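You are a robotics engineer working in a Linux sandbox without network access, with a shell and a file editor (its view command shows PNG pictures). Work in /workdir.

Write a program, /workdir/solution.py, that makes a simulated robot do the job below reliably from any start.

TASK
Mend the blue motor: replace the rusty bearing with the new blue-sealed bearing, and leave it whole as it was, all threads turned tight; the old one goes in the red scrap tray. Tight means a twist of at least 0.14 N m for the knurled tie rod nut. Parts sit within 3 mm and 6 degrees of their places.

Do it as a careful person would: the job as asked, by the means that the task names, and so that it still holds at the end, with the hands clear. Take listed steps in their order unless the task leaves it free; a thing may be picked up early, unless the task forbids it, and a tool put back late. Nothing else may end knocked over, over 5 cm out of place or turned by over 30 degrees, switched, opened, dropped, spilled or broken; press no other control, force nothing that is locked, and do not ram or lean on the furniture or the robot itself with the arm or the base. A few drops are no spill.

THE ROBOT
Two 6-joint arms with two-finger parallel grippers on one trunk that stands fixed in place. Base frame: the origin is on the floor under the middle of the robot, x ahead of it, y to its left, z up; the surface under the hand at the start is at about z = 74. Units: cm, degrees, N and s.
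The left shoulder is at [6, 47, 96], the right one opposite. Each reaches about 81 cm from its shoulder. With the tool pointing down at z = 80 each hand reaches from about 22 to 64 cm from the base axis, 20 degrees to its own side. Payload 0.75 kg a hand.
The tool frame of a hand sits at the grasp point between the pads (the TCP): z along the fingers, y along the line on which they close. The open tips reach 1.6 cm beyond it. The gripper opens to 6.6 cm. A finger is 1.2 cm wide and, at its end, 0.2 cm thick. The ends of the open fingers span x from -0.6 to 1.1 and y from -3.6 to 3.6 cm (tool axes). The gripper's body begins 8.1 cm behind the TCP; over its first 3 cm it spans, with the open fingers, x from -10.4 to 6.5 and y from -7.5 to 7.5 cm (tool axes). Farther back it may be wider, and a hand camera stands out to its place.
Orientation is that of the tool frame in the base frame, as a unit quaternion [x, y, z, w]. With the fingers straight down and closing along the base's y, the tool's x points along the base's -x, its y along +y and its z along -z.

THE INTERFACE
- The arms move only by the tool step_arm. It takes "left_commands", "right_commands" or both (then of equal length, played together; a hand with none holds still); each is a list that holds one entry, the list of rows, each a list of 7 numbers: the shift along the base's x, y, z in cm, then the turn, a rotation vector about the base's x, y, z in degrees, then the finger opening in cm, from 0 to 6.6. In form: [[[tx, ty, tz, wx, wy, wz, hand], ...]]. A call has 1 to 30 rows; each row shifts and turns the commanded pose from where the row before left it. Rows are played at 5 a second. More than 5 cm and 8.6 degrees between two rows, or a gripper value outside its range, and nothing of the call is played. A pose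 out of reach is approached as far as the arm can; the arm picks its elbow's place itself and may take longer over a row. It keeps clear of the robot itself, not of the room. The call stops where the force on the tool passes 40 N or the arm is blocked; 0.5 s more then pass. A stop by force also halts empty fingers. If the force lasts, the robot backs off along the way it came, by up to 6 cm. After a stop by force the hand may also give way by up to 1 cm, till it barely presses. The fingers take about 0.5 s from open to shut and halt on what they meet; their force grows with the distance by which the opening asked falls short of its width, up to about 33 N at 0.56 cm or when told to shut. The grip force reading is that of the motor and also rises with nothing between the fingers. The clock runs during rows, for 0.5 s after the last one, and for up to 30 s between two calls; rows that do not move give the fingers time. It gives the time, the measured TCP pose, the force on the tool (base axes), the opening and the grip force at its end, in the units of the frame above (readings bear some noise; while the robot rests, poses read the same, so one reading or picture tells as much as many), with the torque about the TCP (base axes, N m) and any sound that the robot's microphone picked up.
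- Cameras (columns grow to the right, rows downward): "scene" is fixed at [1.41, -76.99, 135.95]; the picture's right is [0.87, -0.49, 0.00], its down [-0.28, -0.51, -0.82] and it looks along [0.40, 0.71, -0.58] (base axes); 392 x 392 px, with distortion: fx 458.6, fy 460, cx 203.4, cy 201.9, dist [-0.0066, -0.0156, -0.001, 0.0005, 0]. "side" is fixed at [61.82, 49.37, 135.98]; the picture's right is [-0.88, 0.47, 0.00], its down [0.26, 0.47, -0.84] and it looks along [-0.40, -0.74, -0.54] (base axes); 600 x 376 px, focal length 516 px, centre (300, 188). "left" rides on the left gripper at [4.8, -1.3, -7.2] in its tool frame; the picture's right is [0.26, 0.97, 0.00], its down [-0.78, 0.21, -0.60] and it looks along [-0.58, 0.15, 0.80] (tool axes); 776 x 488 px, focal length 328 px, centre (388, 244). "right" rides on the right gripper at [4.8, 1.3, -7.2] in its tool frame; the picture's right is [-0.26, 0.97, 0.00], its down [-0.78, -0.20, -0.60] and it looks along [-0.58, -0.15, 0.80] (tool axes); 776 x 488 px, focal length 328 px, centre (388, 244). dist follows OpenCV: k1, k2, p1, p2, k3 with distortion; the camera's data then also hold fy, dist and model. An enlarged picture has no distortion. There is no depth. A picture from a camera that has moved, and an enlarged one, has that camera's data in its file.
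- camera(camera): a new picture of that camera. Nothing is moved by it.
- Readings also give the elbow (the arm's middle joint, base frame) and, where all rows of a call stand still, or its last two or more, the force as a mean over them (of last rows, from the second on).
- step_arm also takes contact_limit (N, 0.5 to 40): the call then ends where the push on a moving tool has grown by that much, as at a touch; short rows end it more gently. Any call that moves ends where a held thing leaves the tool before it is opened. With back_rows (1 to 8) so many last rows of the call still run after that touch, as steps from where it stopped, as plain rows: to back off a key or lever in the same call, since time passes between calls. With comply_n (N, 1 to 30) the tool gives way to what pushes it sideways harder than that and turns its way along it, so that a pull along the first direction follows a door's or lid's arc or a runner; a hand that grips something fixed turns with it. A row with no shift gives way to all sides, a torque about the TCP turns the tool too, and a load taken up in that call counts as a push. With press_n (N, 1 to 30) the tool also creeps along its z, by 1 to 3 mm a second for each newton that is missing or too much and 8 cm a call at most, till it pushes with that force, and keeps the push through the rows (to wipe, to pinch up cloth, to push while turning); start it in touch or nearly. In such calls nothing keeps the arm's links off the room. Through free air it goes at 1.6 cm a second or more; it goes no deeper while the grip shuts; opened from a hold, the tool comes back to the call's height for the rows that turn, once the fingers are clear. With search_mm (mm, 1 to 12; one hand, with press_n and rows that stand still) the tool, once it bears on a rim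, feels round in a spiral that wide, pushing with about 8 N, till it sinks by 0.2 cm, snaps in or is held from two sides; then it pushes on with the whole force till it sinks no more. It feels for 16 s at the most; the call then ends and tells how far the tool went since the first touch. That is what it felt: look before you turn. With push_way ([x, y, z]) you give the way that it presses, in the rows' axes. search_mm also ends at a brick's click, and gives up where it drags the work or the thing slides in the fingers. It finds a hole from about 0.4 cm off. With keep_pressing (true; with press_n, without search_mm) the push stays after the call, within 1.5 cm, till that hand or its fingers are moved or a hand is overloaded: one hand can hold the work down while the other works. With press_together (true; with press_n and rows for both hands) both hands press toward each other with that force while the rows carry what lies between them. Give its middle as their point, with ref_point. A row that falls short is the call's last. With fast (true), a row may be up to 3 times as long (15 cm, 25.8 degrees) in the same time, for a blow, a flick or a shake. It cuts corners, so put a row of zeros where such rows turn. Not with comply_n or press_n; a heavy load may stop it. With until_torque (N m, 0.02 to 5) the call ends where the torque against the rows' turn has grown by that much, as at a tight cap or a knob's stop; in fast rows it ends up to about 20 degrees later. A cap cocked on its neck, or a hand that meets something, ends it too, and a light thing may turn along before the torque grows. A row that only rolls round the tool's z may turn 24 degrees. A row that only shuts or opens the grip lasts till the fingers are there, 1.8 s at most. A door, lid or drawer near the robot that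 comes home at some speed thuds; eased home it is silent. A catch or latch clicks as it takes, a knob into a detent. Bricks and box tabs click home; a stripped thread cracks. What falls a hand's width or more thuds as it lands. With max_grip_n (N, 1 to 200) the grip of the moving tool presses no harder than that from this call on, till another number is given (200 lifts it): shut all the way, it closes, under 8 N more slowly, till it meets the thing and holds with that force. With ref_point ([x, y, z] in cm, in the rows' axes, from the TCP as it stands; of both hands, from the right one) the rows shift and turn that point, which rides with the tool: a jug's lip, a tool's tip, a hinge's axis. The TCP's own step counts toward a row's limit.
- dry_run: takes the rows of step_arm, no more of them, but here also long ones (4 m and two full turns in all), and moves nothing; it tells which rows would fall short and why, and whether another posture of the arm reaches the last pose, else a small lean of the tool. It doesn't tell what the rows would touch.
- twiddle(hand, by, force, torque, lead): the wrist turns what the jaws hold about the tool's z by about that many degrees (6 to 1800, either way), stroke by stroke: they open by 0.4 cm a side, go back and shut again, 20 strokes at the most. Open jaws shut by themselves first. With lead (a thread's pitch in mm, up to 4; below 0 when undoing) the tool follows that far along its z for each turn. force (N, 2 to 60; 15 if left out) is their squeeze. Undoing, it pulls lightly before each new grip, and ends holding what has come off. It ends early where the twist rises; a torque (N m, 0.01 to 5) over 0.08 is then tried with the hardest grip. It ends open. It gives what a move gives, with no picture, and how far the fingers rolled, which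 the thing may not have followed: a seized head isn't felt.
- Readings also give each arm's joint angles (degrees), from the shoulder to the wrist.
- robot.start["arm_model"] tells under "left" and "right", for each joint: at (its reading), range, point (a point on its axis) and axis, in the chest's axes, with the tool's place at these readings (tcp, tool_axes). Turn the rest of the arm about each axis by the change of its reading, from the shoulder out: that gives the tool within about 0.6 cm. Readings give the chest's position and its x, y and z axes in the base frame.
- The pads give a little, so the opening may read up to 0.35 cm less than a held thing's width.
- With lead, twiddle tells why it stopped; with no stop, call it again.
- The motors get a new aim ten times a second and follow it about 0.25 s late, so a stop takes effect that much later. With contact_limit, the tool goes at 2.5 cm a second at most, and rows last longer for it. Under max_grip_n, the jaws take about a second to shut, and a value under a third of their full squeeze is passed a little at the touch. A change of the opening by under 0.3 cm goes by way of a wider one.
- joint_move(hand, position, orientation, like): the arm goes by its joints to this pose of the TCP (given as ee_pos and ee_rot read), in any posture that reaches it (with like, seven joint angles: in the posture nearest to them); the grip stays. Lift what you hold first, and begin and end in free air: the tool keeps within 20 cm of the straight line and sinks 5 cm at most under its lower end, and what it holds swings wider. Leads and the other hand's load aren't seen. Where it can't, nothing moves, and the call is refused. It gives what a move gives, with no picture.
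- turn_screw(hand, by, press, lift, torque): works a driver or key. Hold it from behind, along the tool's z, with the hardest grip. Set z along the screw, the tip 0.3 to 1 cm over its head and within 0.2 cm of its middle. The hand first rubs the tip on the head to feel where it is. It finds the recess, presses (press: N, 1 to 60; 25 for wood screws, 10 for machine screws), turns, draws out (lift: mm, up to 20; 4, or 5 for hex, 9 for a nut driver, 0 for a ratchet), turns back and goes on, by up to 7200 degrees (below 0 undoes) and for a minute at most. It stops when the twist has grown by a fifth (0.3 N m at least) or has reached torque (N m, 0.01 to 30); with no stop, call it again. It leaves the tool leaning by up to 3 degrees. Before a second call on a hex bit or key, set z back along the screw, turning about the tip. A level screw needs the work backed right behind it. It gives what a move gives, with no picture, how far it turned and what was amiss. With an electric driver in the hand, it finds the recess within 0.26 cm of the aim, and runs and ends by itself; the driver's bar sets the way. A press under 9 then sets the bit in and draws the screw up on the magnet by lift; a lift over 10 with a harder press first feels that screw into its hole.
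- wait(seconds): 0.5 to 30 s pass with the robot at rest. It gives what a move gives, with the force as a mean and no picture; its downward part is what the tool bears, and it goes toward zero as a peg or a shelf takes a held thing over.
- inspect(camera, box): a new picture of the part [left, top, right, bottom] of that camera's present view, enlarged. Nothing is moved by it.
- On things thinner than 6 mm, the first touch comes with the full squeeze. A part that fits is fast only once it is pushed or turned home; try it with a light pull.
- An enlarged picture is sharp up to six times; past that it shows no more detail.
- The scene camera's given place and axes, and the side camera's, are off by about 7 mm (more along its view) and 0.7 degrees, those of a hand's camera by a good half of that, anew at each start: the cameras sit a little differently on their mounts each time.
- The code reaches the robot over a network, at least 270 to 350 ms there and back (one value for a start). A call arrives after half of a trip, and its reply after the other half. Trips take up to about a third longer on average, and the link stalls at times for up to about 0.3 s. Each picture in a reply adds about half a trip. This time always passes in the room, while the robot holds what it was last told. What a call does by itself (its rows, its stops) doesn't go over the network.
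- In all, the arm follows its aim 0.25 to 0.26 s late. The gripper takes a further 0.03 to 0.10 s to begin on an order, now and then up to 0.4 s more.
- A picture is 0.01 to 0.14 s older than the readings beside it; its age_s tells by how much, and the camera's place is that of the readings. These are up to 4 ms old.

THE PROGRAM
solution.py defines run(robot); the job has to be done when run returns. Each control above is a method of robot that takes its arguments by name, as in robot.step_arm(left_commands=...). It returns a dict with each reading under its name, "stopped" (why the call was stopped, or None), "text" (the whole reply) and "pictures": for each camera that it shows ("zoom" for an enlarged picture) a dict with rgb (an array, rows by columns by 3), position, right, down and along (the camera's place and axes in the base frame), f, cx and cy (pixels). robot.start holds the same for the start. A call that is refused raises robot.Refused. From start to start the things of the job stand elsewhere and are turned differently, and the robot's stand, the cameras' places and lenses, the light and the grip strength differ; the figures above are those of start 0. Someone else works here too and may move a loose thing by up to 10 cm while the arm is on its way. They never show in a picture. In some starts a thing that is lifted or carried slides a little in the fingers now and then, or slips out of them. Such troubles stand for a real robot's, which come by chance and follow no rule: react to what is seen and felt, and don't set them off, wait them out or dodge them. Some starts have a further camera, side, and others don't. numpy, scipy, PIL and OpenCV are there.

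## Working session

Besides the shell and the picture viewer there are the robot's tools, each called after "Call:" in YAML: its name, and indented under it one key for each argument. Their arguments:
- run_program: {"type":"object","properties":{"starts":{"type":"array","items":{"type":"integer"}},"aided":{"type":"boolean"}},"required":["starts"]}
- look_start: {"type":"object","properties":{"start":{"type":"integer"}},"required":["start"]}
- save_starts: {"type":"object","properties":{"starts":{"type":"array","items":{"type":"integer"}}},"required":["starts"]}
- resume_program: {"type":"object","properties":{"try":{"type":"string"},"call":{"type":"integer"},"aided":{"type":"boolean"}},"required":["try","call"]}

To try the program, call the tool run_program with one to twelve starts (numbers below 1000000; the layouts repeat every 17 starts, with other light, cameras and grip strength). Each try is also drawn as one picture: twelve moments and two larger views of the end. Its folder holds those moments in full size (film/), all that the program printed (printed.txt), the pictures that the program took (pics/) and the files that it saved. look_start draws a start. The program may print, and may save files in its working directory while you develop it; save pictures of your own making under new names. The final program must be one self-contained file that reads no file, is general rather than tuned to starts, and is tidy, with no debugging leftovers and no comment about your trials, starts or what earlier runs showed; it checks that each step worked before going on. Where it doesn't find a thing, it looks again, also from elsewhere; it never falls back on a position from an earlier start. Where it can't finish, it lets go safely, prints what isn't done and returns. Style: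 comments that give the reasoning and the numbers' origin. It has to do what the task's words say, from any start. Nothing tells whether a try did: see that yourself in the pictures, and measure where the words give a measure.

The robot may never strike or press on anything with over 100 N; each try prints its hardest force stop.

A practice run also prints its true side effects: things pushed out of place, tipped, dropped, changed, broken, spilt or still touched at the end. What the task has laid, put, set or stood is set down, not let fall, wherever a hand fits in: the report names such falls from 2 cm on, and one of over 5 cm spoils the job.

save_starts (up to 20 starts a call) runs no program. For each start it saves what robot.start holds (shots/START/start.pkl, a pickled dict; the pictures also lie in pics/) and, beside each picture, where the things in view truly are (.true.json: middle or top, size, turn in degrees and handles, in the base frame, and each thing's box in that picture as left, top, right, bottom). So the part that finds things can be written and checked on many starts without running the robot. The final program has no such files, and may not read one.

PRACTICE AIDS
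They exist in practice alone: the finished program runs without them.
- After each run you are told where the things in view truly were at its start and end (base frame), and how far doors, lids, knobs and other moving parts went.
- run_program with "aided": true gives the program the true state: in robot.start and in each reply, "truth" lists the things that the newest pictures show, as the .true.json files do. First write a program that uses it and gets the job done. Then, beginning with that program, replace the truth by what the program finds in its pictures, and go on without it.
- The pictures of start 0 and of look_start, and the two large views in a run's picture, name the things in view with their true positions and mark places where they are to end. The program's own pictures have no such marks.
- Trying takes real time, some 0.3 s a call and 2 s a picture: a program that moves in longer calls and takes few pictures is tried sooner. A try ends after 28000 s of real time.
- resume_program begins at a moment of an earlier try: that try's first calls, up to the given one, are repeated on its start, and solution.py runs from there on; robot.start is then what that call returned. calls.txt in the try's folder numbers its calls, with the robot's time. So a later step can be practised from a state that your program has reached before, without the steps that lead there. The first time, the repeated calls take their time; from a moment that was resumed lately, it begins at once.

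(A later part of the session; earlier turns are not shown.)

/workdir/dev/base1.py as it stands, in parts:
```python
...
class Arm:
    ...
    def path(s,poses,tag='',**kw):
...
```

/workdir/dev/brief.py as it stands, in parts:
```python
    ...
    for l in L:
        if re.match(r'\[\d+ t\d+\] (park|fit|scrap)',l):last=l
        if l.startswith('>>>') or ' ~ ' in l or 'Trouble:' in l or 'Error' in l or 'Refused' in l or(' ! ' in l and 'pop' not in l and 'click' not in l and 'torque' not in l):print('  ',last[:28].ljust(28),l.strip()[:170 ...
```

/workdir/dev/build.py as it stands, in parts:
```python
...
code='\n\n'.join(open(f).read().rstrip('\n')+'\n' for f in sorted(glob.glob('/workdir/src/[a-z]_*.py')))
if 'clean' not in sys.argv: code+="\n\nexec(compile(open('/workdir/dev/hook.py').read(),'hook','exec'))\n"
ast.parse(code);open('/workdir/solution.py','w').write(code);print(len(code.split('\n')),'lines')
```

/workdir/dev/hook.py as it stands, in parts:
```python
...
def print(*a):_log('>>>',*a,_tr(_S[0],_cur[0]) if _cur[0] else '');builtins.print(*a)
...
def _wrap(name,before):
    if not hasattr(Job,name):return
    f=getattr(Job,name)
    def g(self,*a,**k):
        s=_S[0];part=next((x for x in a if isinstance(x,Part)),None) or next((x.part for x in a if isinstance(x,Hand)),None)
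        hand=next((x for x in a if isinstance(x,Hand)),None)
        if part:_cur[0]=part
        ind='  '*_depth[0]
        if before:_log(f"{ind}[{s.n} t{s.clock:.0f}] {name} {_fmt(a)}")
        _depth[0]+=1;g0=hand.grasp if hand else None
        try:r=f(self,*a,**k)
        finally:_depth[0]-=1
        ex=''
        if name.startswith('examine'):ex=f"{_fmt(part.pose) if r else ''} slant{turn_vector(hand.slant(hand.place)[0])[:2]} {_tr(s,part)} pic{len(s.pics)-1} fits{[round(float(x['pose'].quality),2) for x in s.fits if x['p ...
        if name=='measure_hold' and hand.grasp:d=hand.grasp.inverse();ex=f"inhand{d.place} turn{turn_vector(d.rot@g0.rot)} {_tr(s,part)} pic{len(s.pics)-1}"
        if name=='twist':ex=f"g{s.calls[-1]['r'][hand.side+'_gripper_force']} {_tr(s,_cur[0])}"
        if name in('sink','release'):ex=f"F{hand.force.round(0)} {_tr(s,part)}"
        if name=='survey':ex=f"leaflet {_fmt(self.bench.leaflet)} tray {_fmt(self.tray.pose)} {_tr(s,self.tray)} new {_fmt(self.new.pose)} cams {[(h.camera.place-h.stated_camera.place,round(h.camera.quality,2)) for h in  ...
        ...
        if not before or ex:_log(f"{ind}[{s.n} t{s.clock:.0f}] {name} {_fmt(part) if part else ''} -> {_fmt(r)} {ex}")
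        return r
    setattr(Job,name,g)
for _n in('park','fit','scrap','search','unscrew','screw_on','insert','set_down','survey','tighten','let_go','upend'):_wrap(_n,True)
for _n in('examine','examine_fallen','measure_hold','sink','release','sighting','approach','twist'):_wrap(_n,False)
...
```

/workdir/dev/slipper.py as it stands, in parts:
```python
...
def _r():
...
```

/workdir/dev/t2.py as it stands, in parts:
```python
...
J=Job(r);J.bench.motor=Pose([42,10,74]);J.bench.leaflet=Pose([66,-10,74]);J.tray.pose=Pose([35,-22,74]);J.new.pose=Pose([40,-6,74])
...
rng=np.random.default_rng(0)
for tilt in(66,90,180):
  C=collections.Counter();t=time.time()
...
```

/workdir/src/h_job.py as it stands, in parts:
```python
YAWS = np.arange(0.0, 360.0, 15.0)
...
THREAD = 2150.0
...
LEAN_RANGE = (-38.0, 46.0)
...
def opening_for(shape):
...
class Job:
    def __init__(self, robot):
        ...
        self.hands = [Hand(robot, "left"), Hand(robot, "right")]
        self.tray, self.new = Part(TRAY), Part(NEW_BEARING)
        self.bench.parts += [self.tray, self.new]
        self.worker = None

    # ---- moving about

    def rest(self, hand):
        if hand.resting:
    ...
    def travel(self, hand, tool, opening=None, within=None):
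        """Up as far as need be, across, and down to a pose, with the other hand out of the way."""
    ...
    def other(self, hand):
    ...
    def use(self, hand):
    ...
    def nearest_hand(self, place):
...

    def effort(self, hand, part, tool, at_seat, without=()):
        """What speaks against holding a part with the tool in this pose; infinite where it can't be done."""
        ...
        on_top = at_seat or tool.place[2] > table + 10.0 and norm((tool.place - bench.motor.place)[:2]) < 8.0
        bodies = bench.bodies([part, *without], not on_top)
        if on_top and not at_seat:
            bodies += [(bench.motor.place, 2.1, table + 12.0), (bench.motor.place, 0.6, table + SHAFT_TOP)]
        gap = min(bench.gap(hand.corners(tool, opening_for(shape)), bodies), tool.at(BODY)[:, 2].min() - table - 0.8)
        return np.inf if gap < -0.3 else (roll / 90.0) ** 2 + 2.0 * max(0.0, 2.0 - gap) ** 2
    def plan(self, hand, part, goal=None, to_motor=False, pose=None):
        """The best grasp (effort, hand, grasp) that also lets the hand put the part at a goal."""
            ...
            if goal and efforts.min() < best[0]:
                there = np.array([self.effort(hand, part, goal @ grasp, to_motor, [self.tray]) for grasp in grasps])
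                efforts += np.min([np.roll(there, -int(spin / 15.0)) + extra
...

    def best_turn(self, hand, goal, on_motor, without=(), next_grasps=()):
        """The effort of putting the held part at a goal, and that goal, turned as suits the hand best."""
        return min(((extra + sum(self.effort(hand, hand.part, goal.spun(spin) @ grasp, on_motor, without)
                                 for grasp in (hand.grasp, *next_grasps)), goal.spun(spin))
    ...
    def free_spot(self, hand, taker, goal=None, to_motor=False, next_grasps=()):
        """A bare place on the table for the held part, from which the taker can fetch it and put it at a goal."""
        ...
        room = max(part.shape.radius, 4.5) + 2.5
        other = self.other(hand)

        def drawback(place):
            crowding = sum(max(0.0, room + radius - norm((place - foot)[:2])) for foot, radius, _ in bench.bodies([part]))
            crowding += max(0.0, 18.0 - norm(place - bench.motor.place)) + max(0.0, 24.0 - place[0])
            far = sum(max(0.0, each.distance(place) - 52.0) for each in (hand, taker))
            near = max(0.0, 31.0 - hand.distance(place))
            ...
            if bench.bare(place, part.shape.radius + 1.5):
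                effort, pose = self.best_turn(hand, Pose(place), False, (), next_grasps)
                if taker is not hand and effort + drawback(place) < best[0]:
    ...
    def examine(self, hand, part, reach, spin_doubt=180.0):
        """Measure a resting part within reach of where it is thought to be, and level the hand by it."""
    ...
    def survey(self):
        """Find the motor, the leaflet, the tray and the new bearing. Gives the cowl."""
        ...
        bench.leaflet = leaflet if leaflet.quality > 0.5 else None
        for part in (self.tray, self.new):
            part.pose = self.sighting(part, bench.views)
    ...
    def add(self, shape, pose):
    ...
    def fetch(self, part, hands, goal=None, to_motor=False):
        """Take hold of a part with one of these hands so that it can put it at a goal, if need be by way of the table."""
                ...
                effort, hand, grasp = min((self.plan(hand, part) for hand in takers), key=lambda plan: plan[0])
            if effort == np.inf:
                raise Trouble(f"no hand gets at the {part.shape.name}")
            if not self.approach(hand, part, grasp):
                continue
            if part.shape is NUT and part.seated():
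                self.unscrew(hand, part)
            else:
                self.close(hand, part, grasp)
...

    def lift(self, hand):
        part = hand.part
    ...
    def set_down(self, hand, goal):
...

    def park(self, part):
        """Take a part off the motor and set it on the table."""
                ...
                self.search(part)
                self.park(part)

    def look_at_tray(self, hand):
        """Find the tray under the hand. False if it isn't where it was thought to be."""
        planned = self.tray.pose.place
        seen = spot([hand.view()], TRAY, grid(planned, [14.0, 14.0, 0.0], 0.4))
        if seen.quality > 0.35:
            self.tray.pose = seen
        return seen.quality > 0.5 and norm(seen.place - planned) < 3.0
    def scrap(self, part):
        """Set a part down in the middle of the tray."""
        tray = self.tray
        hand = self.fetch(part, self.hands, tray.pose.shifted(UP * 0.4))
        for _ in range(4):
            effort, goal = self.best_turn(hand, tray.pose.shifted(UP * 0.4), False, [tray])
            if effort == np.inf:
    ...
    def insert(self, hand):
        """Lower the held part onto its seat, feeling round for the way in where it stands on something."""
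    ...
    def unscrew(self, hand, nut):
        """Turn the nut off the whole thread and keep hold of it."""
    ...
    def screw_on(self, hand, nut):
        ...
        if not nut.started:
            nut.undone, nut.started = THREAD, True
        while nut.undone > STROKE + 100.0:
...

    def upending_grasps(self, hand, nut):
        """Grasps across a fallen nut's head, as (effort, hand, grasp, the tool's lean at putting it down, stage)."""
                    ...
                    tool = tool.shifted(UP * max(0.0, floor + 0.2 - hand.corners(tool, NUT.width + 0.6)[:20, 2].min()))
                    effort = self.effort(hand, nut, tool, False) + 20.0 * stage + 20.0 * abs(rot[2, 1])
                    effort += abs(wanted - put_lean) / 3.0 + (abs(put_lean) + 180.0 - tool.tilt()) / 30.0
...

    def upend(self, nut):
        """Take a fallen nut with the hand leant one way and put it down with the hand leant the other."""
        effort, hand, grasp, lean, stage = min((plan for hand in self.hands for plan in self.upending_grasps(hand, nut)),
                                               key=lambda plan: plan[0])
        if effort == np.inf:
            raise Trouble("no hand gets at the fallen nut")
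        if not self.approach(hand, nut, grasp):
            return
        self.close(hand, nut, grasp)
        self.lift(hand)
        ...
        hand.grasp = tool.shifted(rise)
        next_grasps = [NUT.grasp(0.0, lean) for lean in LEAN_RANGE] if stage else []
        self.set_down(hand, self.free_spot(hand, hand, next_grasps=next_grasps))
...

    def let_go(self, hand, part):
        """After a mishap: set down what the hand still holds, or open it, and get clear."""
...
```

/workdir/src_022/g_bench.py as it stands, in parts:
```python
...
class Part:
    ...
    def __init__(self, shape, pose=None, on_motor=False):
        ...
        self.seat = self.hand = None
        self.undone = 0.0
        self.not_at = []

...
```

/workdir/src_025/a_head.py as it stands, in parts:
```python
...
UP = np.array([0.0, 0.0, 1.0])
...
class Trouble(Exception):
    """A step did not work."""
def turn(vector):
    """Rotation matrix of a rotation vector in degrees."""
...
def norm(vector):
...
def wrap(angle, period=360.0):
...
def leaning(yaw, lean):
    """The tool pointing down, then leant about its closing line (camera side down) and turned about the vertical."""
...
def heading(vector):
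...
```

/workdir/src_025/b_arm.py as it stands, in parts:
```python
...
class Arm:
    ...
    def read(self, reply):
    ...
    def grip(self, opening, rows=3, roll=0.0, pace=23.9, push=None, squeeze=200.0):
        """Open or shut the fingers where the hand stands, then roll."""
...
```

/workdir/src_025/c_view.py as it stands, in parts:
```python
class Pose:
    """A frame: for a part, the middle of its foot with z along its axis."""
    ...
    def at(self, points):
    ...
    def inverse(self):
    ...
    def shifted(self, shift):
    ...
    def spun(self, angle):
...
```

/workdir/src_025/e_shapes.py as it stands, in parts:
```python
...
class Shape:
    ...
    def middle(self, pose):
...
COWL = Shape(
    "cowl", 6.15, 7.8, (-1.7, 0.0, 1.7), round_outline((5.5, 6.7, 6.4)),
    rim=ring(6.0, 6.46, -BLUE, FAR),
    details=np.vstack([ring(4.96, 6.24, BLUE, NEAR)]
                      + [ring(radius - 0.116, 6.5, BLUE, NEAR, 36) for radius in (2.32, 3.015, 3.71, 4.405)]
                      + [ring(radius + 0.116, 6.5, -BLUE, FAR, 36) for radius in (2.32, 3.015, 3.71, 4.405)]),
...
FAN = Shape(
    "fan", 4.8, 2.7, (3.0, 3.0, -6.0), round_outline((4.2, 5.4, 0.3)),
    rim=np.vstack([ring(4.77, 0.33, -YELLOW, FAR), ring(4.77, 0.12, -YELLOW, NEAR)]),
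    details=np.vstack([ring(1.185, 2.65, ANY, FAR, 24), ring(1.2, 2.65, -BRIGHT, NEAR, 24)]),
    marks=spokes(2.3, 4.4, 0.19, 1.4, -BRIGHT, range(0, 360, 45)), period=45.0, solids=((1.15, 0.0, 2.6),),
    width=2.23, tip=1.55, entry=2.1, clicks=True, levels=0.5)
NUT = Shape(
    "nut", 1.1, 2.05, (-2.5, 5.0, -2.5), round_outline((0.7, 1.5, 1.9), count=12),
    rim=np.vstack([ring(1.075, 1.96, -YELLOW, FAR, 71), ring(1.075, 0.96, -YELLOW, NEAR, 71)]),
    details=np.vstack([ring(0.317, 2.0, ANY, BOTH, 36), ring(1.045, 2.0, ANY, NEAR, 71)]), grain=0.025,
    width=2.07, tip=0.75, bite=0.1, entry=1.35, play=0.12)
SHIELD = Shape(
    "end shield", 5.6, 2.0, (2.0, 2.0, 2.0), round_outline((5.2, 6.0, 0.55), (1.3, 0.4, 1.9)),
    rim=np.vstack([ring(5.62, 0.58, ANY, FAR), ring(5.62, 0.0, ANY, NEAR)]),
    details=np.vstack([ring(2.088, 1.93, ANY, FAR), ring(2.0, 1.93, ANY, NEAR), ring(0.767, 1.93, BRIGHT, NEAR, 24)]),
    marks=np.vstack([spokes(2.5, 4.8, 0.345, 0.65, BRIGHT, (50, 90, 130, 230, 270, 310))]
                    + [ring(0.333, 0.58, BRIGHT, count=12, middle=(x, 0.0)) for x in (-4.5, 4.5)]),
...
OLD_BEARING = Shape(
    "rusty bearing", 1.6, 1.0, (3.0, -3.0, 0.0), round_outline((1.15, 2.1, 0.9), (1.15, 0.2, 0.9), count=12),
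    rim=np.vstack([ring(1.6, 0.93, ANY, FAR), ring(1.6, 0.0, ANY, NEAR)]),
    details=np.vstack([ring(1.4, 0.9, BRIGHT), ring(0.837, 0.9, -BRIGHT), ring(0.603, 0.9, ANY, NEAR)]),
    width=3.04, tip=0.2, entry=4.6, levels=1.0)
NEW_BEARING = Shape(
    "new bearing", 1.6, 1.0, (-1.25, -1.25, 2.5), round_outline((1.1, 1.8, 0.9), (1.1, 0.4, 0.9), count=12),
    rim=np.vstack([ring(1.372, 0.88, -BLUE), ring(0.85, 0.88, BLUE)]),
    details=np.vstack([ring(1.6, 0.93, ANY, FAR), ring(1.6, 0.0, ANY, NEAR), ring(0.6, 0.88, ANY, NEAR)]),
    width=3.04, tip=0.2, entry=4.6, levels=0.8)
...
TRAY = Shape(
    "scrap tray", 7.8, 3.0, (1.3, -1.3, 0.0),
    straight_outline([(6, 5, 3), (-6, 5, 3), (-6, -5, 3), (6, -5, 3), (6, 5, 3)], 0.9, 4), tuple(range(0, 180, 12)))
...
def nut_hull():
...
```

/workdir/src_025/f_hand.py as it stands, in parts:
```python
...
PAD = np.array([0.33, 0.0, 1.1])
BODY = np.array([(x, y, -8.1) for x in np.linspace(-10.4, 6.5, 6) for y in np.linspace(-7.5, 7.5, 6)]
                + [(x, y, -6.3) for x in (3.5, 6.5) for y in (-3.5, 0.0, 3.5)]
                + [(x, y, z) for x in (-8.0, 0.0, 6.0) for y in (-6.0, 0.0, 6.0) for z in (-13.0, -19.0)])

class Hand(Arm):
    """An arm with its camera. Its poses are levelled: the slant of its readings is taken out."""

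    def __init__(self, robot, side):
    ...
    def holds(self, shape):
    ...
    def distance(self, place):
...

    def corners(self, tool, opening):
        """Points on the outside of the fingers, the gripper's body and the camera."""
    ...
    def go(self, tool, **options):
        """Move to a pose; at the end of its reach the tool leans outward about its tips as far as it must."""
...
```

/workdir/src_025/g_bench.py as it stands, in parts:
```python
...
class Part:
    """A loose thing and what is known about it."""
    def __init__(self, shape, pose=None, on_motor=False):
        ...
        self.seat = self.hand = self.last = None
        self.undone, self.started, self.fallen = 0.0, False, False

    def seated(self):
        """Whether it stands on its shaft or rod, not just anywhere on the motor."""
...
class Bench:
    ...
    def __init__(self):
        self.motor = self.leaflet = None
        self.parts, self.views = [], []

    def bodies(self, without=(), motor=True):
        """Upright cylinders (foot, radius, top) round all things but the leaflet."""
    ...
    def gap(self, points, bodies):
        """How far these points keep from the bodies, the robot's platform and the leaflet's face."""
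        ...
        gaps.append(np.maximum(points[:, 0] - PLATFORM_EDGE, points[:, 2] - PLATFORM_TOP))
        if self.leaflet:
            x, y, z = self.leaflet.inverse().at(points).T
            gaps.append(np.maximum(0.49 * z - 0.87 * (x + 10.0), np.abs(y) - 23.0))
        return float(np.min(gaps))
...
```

```bash
cd /workdir && for s in 51 53 54 56 57 61 63 65 66; do echo "== $s"; grep -E "SLIP|upend|PARKED|ON ROD|search|examine nut -> (False|True .* t([1-9][0-9]+|[5-9])\.)|release nut|>>> nut: (the nut|no|the fing)" runs/026_start$s/log.txt | sed -E 's/.*SLIP (\w+).*/S:\1/; s/.*upend.*/UP/; s/.*search.*/srch/; s/.*PARKED.*/P\n/; s/.*ON ROD.*/R\n/; s/.*examine nut -> False.*T.* t([0-9]+) pic.*/x(\1)/; s/.*examine nut -> False.*/x(?)/; s/.*examine nut -> True .* t([0-9]+)\.[0-9] q.*T.* t([0-9]+) pic.*/\1(\2)/; s/.*release nut.* t([0-9]+)$/rel\1/; s/.*>>> nut: (.{14}).*/!\1/' | tr '\n' ' ' | cut -c1-700; echo; done
```

```text
== 51
S:cowl srch S:nut srch rel0 P  S:nut srch rel0 R  S:nut srch rel0 P  S:nut srch rel0 R  S:nut srch rel0 P  S:nut srch rel0 R  

== 53
S:cowl srch S:nut srch rel0 P  S:nut srch rel0 R  S:nut srch x(0) x(0) x(90) x(90) 90(90) UP !no hand gets a UP !no hand gets a UP !no hand gets a 

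== 54
S:cowl srch srch S:nut srch x(0) 59(0) UP x(0) srch x(0) x(0) x(0) x(0) x(0) x(0) x(90) x(0) x(0) 89(90) UP 91(90) UP 89(90) 89(90) rel90 89(90) UP 89(90) 89(90) srch 66(67) UP 66(67) 65(67) rel0 P  S:nut srch rel0 R  S:nut srch 33(31) UP 23(31) UP 29(31) UP 18(31) 33(31) UP 15(31) UP 16(31) 20(31) rel0 P  S:nut srch rel0 R  

== 56
S:cowl srch S:fan srch S:nut srch rel0 P  S:nut srch rel0 R  S:nut srch rel0 P  S:nut srch rel0 R  S:nut srch rel0 P  S:nut srch rel0 R  

== 57
S:cowl srch S:fan srch S:nut srch rel0 P  S:nut srch rel0 R  !the fingers lo x(0) srch x(0) x(0) x(0) x(0) x(0) x(0) 67(67) UP 68(67) 69(67) S:nut srch 90(90) UP 89(90) 89(90) rel90 89(90) UP 92(90) 90(90) rel0 P  !the nut has le srch rel0 rel0 R  S:nut srch rel0 P  

== 61
S:nut srch !the nut didn't srch rel0 P  S:nut srch rel0 R  S:nut srch !the fingers lo rel0 P  S:nut srch 93(90) UP !no hand gets a UP !no hand gets a UP !no hand gets a 

== 63
S:nut srch rel0 P  S:nut srch rel0 R  S:nut srch rel0 P  S:nut srch rel0 R  S:nut srch rel0 P  S:nut srch rel0 R  

== 65
S:fan srch S:nut srch rel0 P  S:nut srch srch 65(65) UP 66(65) 65(65) rel0 rel0 R  S:nut srch rel0 P  S:nut srch 67(67) UP 68(67) 67(67) rel0 rel0 R  S:nut srch 9(34) UP 34(34) UP 20(34) 12(34) srch 88(90) UP !no hand gets a 

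== 66
S:cowl srch S:fan srch S:nut srch rel0 P  S:nut srch rel0 R  S:nut srch rel0 P  S:nut srch 179(180) UP 179(180) 179(180) rel90 92(90) UP 89(90) 90(90) rel0 rel0 R  S:nut srch rel0 P  S:nut srch rel0 R  
```

```bash
cd /workdir && python3 - <<'E'
p='src/h_job.py';s=open(p).read()
def rep(a,b,n=1):
    global s
    assert s.count(a)>=1,a
    if n==1: assert s.count(a)==1,(a,s.count(a))
    s=s.replace(a,b)
def between(a,b,new):
    global s
    i=s.index(a);j=s.index(b,i) if b else len(s)
    s=s[:i]+new+s[j:]
rep('''        self.tray, self.new = Part(TRAY), Part(NEW_BEARING)
        self.bench.parts += [self.tray, self.new]
        self.worker = None
''','''        self.worker = None
        self.to_do = ([f"remove the {shape.name}" for shape in (COWL, FAN, NUT, NUT, SHIELD)]
                      + [f"scrap the {OLD_BEARING.name}"]
                      + [f"fit the {shape.name}" for shape in (NEW_BEARING, SHIELD, NUT, NUT, FAN, COWL)])
''')
rep("def effort(self, hand, part, tool, at_seat, without=()):","def effort(self, hand, part, tool, at_seat):")
rep("bench.bodies([part, *without], not on_top)","bench.bodies([part, bench.tray], not on_top)")
rep("self.effort(hand, part, goal @ grasp, to_motor, [self.tray])","self.effort(hand, part, goal @ grasp, to_motor)")
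rep("def best_turn(self, hand, goal, on_motor, without=(), next_grasps=()):","def best_turn(self, hand, goal, on_motor, next_grasps=()):")
rep("goal.spun(spin) @ grasp, on_motor, without)","goal.spun(spin) @ grasp, on_motor)")
rep("False, (), next_grasps)","False, next_grasps)")
rep(", False, [tray])",", False)",2)
rep("for part in (self.tray, self.new):","for part in (bench.tray, bench.new):")
rep("planned = self.tray.pose.place","tray = self.bench.tray\n        planned = tray.pose.place")
rep("            self.tray.pose = seen","            tray.pose = seen")
rep("        tray = self.tray\n","        tray = self.bench.tray\n")
rep('''            if part.shape is NUT and part.seated():
                self.unscrew(hand, part)
''','''            part.free = not (part.shape is NUT and part.seated() and part.free)
            if part.shape is NUT and part.seated() and part.free:
                self.unscrew(hand, part)
''')
rep("nut.undone, nut.started = THREAD, True","nut.undone, nut.started, nut.free = THREAD, True, False")
rep("def park(self, part):","def remove(self, part):")
rep("self.park(part)","self.remove(part)")
between("    def upending_grasps(","    def upend(",'''    def upending_grasps(self, nut):
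        """Grasps on a fallen nut, as (drawback, tool, the tool's lean at putting it down, whether it then stands)."""
        axis = nut.pose.rot[:, 2]
        frame = turn(UP * heading(axis)) @ turn([0.0, nut.pose.tilt(), 0.0])
        for lean in np.arange(-180.0, 180.0, 3.0):
            for stage, (tilt, leeway) in enumerate(((0.0, 13.0), (80.0, 32.0), (180.0, 0.0))):
                wanted = lean - np.copysign(tilt, lean)
                put_lean = np.clip(wanted, *LEAN_RANGE)
                if abs(wanted - put_lean) <= leeway:
                    break
            for rot in (frame @ leaning(yaw, lean) for yaw in YAWS):
                if rot[2, 2] < -0.62 and abs(rot[2, 1]) < 0.55:
                    drawback = 20.0 * (stage + abs(rot[2, 1])) + abs(wanted - put_lean) / 3.0 + abs(put_lean) / 30.0
                    yield drawback, Pose(nut.pose.at(1.5 * UP) - rot @ PAD, rot), put_lean, stage == 0
        if abs(axis[2]) < 0.5:
            for rot in (leaning(heading(axis) + side, lean) for side in (-90.0, 90.0) for lean in range(-48, 49, 6)):
                yield 26.0, Pose(NUT.middle(nut.pose) - rot @ PAD, rot), 0.0, False

''')
between("    def upend(","        if effort == np.inf:",'''    def upend(self, nut):
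        """Take a fallen nut with the hand leant one way and put it down with the hand leant the other."""
        floor, plans = nut.pose.at(nut_hull())[:, 2].min(), []
        for drawback, tool, lean, stands in self.upending_grasps(nut):
            tool = tool.shifted(UP * max(0.0, floor + 0.2 - tool.at(finger_points(NUT.width + 0.6))[:, 2].min()))
            plans += [(drawback + self.effort(hand, nut, tool, False) + (180.0 - tool.tilt()) / 30.0,
                       hand, nut.pose.inverse() @ tool, lean, stands) for hand in self.hands]
        effort, hand, grasp, lean, stands = min(plans, key=lambda plan: plan[0])
''')
rep("next_grasps = [NUT.grasp(0.0, lean) for lean in LEAN_RANGE] if stage else []","next_grasps = [] if stands else [NUT.grasp(wrap(heading(lie.rot[:, 2]), 180.0), lean) for lean in LEAN_RANGE]")
rep("bench.gap(hand.corners(tool, opening_for(shape)), bodies)","bench.gap(tool.at(np.vstack([finger_points(opening_for(shape)), BODY])), bodies)")
between("    def let_go(",None,'''    def let_go(self, hand):
        """After a mishap: set down what the hand still holds, or open it, and get clear."""
        part = hand.part
        if part and not hand.holds(part.shape):
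            part.last, part.pose = Pose(hand.place, part.pose.rot), None
        elif part and (not part.on_motor or hand.place[2] > (part.pose @ hand.grasp).place[2] + 1.0):
            self.set_down(hand, self.free_spot(hand, hand))
            part.on_motor, part.fallen = False, True
        hand.part = None
        hand.grip(hand.opening or min(6.6, hand.width + 1.2))
        hand.go(hand.tool.shifted(UP * max(4.0, 99.0 - hand.place[2])), pace=1.5)

    def persist(self, step, part):
        """Do a step, and begin it anew where something goes wrong."""
        name = f"{step.__name__} the {part.shape.name}"
        for attempt in range(6):
            try:
                for hand in self.hands:
                    if attempt and not hand.resting:
                        self.let_go(hand)
                step(part)
                self.to_do.remove(name)
                return
            except (Trouble, self.robot.Refused) as trouble:
                print(f"Trying to {name}: {trouble}")
        raise Trouble(f"can't {name}")

    def look_at_shield(self, hand, shield):
        for _ in range(3):
            self.travel(self.use(hand), shield.pose @ self.plan(hand, shield)[2] @ Pose([0.0, 0.0, -8.0]), 6.6)
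            if self.examine(hand, shield, 2.5):
                return
        raise Trouble("the end shield isn't seen")

    def work(self):
        bench = self.bench
        cowl = self.survey()
        cowl.hand = self.worker
        self.persist(self.remove, cowl)
        bench.motor = Pose(cowl.seat.place - UP * 9.6)
        fan = self.add(FAN, bench.motor.shifted(UP * 12.9))
        fan.hand = self.worker
        self.persist(self.remove, fan)
        shield = self.add(SHIELD, bench.motor.shifted(UP * 10.0))
        nuts = []
        self.look_at_shield(self.worker, shield)
        for x in (-4.5, 4.5):
            nuts.append(self.add(NUT, shield.pose @ Pose([x, 0.0, 0.6])))
        nuts.sort(key=lambda nut: self.worker.distance(nut.pose.place))
        for nut in nuts:
            nut.hand = self.nearest_hand(nut.pose.place)
            if nut.hand is not self.worker:
                self.look_at_shield(nut.hand, shield)
            self.persist(self.remove, nut)
        shield.hand = self.worker
        self.persist(self.remove, shield)
        old = self.add(OLD_BEARING, shield.seat.shifted(UP * 0.4))
        try:
            self.persist(self.scrap, old)
        except Trouble:
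            if old.pose and old.on_motor:
                raise
            self.withdraw()
        bench.new.seat = shield.seat.shifted(UP * 0.4)
        for part in (bench.new, shield, *reversed(nuts), fan, cowl):
            self.persist(self.fit, part)

    def withdraw(self):
        """Leave both hands empty and clear of the work."""
        for hand in self.hands * 3:
            try:
                if not hand.resting:
                    self.let_go(hand)
                    self.rest(hand)
            except (Trouble, self.robot.Refused) as trouble:
                print(f"Trying to withdraw the {hand.side} hand: {trouble}")


def run(robot):
    job = Job(robot)
    try:
        job.work()
    except (Trouble, robot.Refused) as trouble:
        print(f"Giving up: {trouble}")
    job.withdraw()
    print(f"Not done: {', '.join(job.to_do)}." if job.to_do else "The motor is mended.")
''')
open(p,'w').write(s)

p='src/f_hand.py';s=open(p).read()
between("    def corners(","    def go(","")
rep('''

class Hand(Arm):''','''

def finger_points(opening):
    """Points on the outside of the fingers, in the tool frame."""
    return np.array([(x, side * (opening / 2 + 0.25 + 0.415 * back), 1.6 - back) for side in (-1, 1)
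                     for back in (0.0, 1.5, 3.0, 5.0, 7.0) for x in (-0.2 - 0.34 * back, 0.9 + 0.21 * back)])


class Hand(Arm):''')
open(p,'w').write(s)

p='src/g_bench.py';s=open(p).read()
rep("self.undone, self.started, self.fallen = 0.0, False, False","self.undone = 0.0\n        self.free = self.started = self.fallen = False")
rep("        self.parts, self.views = [], []","        self.tray, self.new = Part(TRAY), Part(NEW_BEARING)\n        self.parts, self.views = [self.tray, self.new], []")
rep('''        if self.leaflet:
            x, y, z = self.leaflet.inverse().at(points).T
            gaps''','''        if self.tray.pose:
            x, y, z = np.abs(self.tray.pose.inverse().at(points)).T
            gaps.append(np.maximum(np.abs(np.maximum(x - 6.0, y - 5.0)) - 0.8, z - TRAY.height))
        if self.leaflet:
            x, y, z = self.leaflet.inverse().at(points).T
            gaps''')
open(p,'w').write(s)

p='dev/hook.py';s=open(p).read()
rep("    setattr(Job,name,g)","    g.__name__=name;setattr(Job,name,g)")
rep("('park',","('remove',")
rep("self.tray","self.bench.tray",2);rep("self.new","self.bench.new",2)
open(p,'w').write(s)
E
sed -i 's/park|fit/remove|fit/' dev/brief.py
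python3 - <<'E'
s=open('/workdir/dev/t2.py').read()
s=s.replace("J.tray","J.bench.tray").replace("J.new","J.bench.new")
s=s[:s.index("for tilt in")]+'''
cowl=Part(COWL,Pose([48,28,74]));fan=Part(FAN,Pose([34,27,74]));J.bench.parts+=[cowl,fan]
class Stop(Exception):pass
def ap(hand,nut,grasp):raise Stop(hand,grasp)
J.approach=ap
for tilt in(66,90,180):
  C=collections.Counter();t=time.time()
  for k in range(40):
    c,R_=[((48,28),7.3),((34,27),5.9),((42,10),10.5),((35,-22),8)][k%4];a=rng.uniform(0,360)
    p=np.array([c[0],c[1],75])+turn(UP*a)[:,0]*R_
    if J.bench.gap(p[None],J.bench.bodies([nut,J.bench.tray]))<.3:continue
    rot=turn(UP*(a+rng.choice([-90,90])+rng.normal(0,20)))@turn([0,tilt,0]);nut.pose=Pose(p-rot[:,2],rot);nut.pose=nut.pose.shifted(UP*(74-nut.pose.at(nut_hull())[:,2].min()))
    try:J.upend(nut)
    except Stop as e:
        h,g=e.args;C['axial' if abs(g.rot[2,1])>.5 else 'radial']+=1
    except Trouble:C['none']+=1;print(tilt,k%4,p,round(a))
  print(tilt,C,(time.time()-t)/40)
'''
open('/workdir/dev/t2.py','w').write(s)
E
python3 dev/build.py; python3 dev/t2.py
```

```text
1523 lines
66 0 [43.2 22.5 75. ] 229
66 2 [51.   4.5 75. ] 329
66 0 [50.9 21.3 75. ] 294
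66 1 [39.8 28.2 75. ] 12
66 2 [46.7 19.4 75. ] 63
66 0 [45.2 21.2 75. ] 248
66 0 [41.4 24.8 75. ] 206
66 1 [39.3 24.4 75. ] 334
66 1 [34.3 21.1 75. ] 273
66 0 [54.6 25.  75. ] 336
66 1 [39.3 24.4 75. ] 334
66 2 [52.5 11.  75. ] 5
66 Counter({'axial': 19, 'none': 12, 'radial': 7}) 0.8258883059024811
90 1 [28.1 27.7 75. ] 173
90 1 [30.7 31.9 75. ] 124
90 2 [52.3  7.8 75. ] 348
90 3 [ 39.9 -15.7  75. ] 52
90 2 [32.5 14.5 75. ] 155
90 0 [47.1 35.2 75. ] 97
90 1 [38.3 23.  75. ] 317
90 2 [52.5  9.7 75. ] 358
90 0 [44.4 21.7 75. ] 240
90 2 [42.2 20.5 75. ] 89
90 Counter({'axial': 26, 'none': 10, 'radial': 2}) 0.8050759196281433
180 2 [51.   4.7 75. ] 330
180 0 [43.1 22.6 75. ] 228
180 2 [46.3 19.6 75. ] 66
180 0 [42.2 23.6 75. ] 217
180 Counter({'radial': 34, 'none': 4}) 1.180605810880661
```

```bash
cd /workdir && cat > dev/ed.py <<'E'
class Ed:
    def __init__(s,p):s.p='/workdir/'+p;s.s=open(s.p).read()
    def rep(s,a,b,n=1):
        assert s.s.count(a)>=1 and (n!=1 or s.s.count(a)==1),(a,s.s.count(a))
        s.s=s.s.replace(a,b)
    def between(s,a,b,new):
        i=s.s.index(a);j=s.s.index(b,i) if b else len(s.s);s.s=s.s[:i]+new+s.s[j:]
    def __enter__(s):return s
    def __exit__(s,t,*a):
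        if t is None:open(s.p,'w').write(s.s)
E
python3 - <<'E'
import sys;sys.path.insert(0,'/workdir/dev')
from ed import Ed
with Ed('src/h_job.py') as e:
    e.rep('''            raise Trouble("no hand gets at the fallen nut")''','''            return self.make_room(nut)''')
    e.rep('''                raise Trouble(f"no hand gets at the {part.shape.name}")
            if not self''','''                self.make_room(part)
                continue
            if not self''')
    e.rep('''    def lift(self, hand):''','''    def make_room(self, part):
        """No hand gets at a part: put the nearest larger one on the table somewhere else."""
        gaps = {each: norm(each.pose.place - part.pose.place) - each.shape.radius for each in self.bench.parts
                if each.pose and not each.on_motor and part.shape.radius < each.shape.radius < TRAY.radius}
        neighbour = min(gaps, key=gaps.get, default=None)
        if not neighbour or gaps[neighbour] > 9.0:
            raise Trouble(f"no hand gets at the {part.shape.name}")
        part.fallen = True
        hand = self.fetch(neighbour, self.hands)
        self.set_down(hand, self.free_spot(hand, hand))

    def lift(self, hand):''')
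    e.rep('''        other = self.other(hand)

        def drawback''','''        other = self.other(hand)
        fallen = [each.pose.place for each in bench.parts if each.fallen and each.pose and each is not part]

        def drawback''')
    e.rep('''            crowding += max(0.0, 18.0 - norm(place - bench.motor.place)) + max(0.0, 24.0 - place[0])
''','''            crowding += sum(max(0.0, 18.0 - norm(place - each)) for each in (bench.motor.place, *fallen))
            crowding += max(0.0, 24.0 - place[0])
''')
with Ed('dev/hook.py') as e: e.rep("'let_go','upend'","'let_go','upend','make_room'")
E
cat > dev/drop3.py <<'E'
exec(compile(open('/workdir/dev/slipper.py').read(),'slipper','exec'))
_left=[0]
def _w(part):
    if _left[0]>0:_left[0]-=1;return True
_want[0]=_w
_persist0=Job.persist
def _persist(self,step,part):
    if part.shape is NUT and step.__name__=='fit':return
    _left[0]=int(_r().random()<({COWL:.3,FAN:.3,NUT:0}.get(part.shape,.9) if step.__name__!='fit' else .7))
    _persist0(self,step,part)
Job.persist=_persist
E
echo drop3 > dev/mode.txt; python3 dev/build.py
```

```text
1537 lines
```

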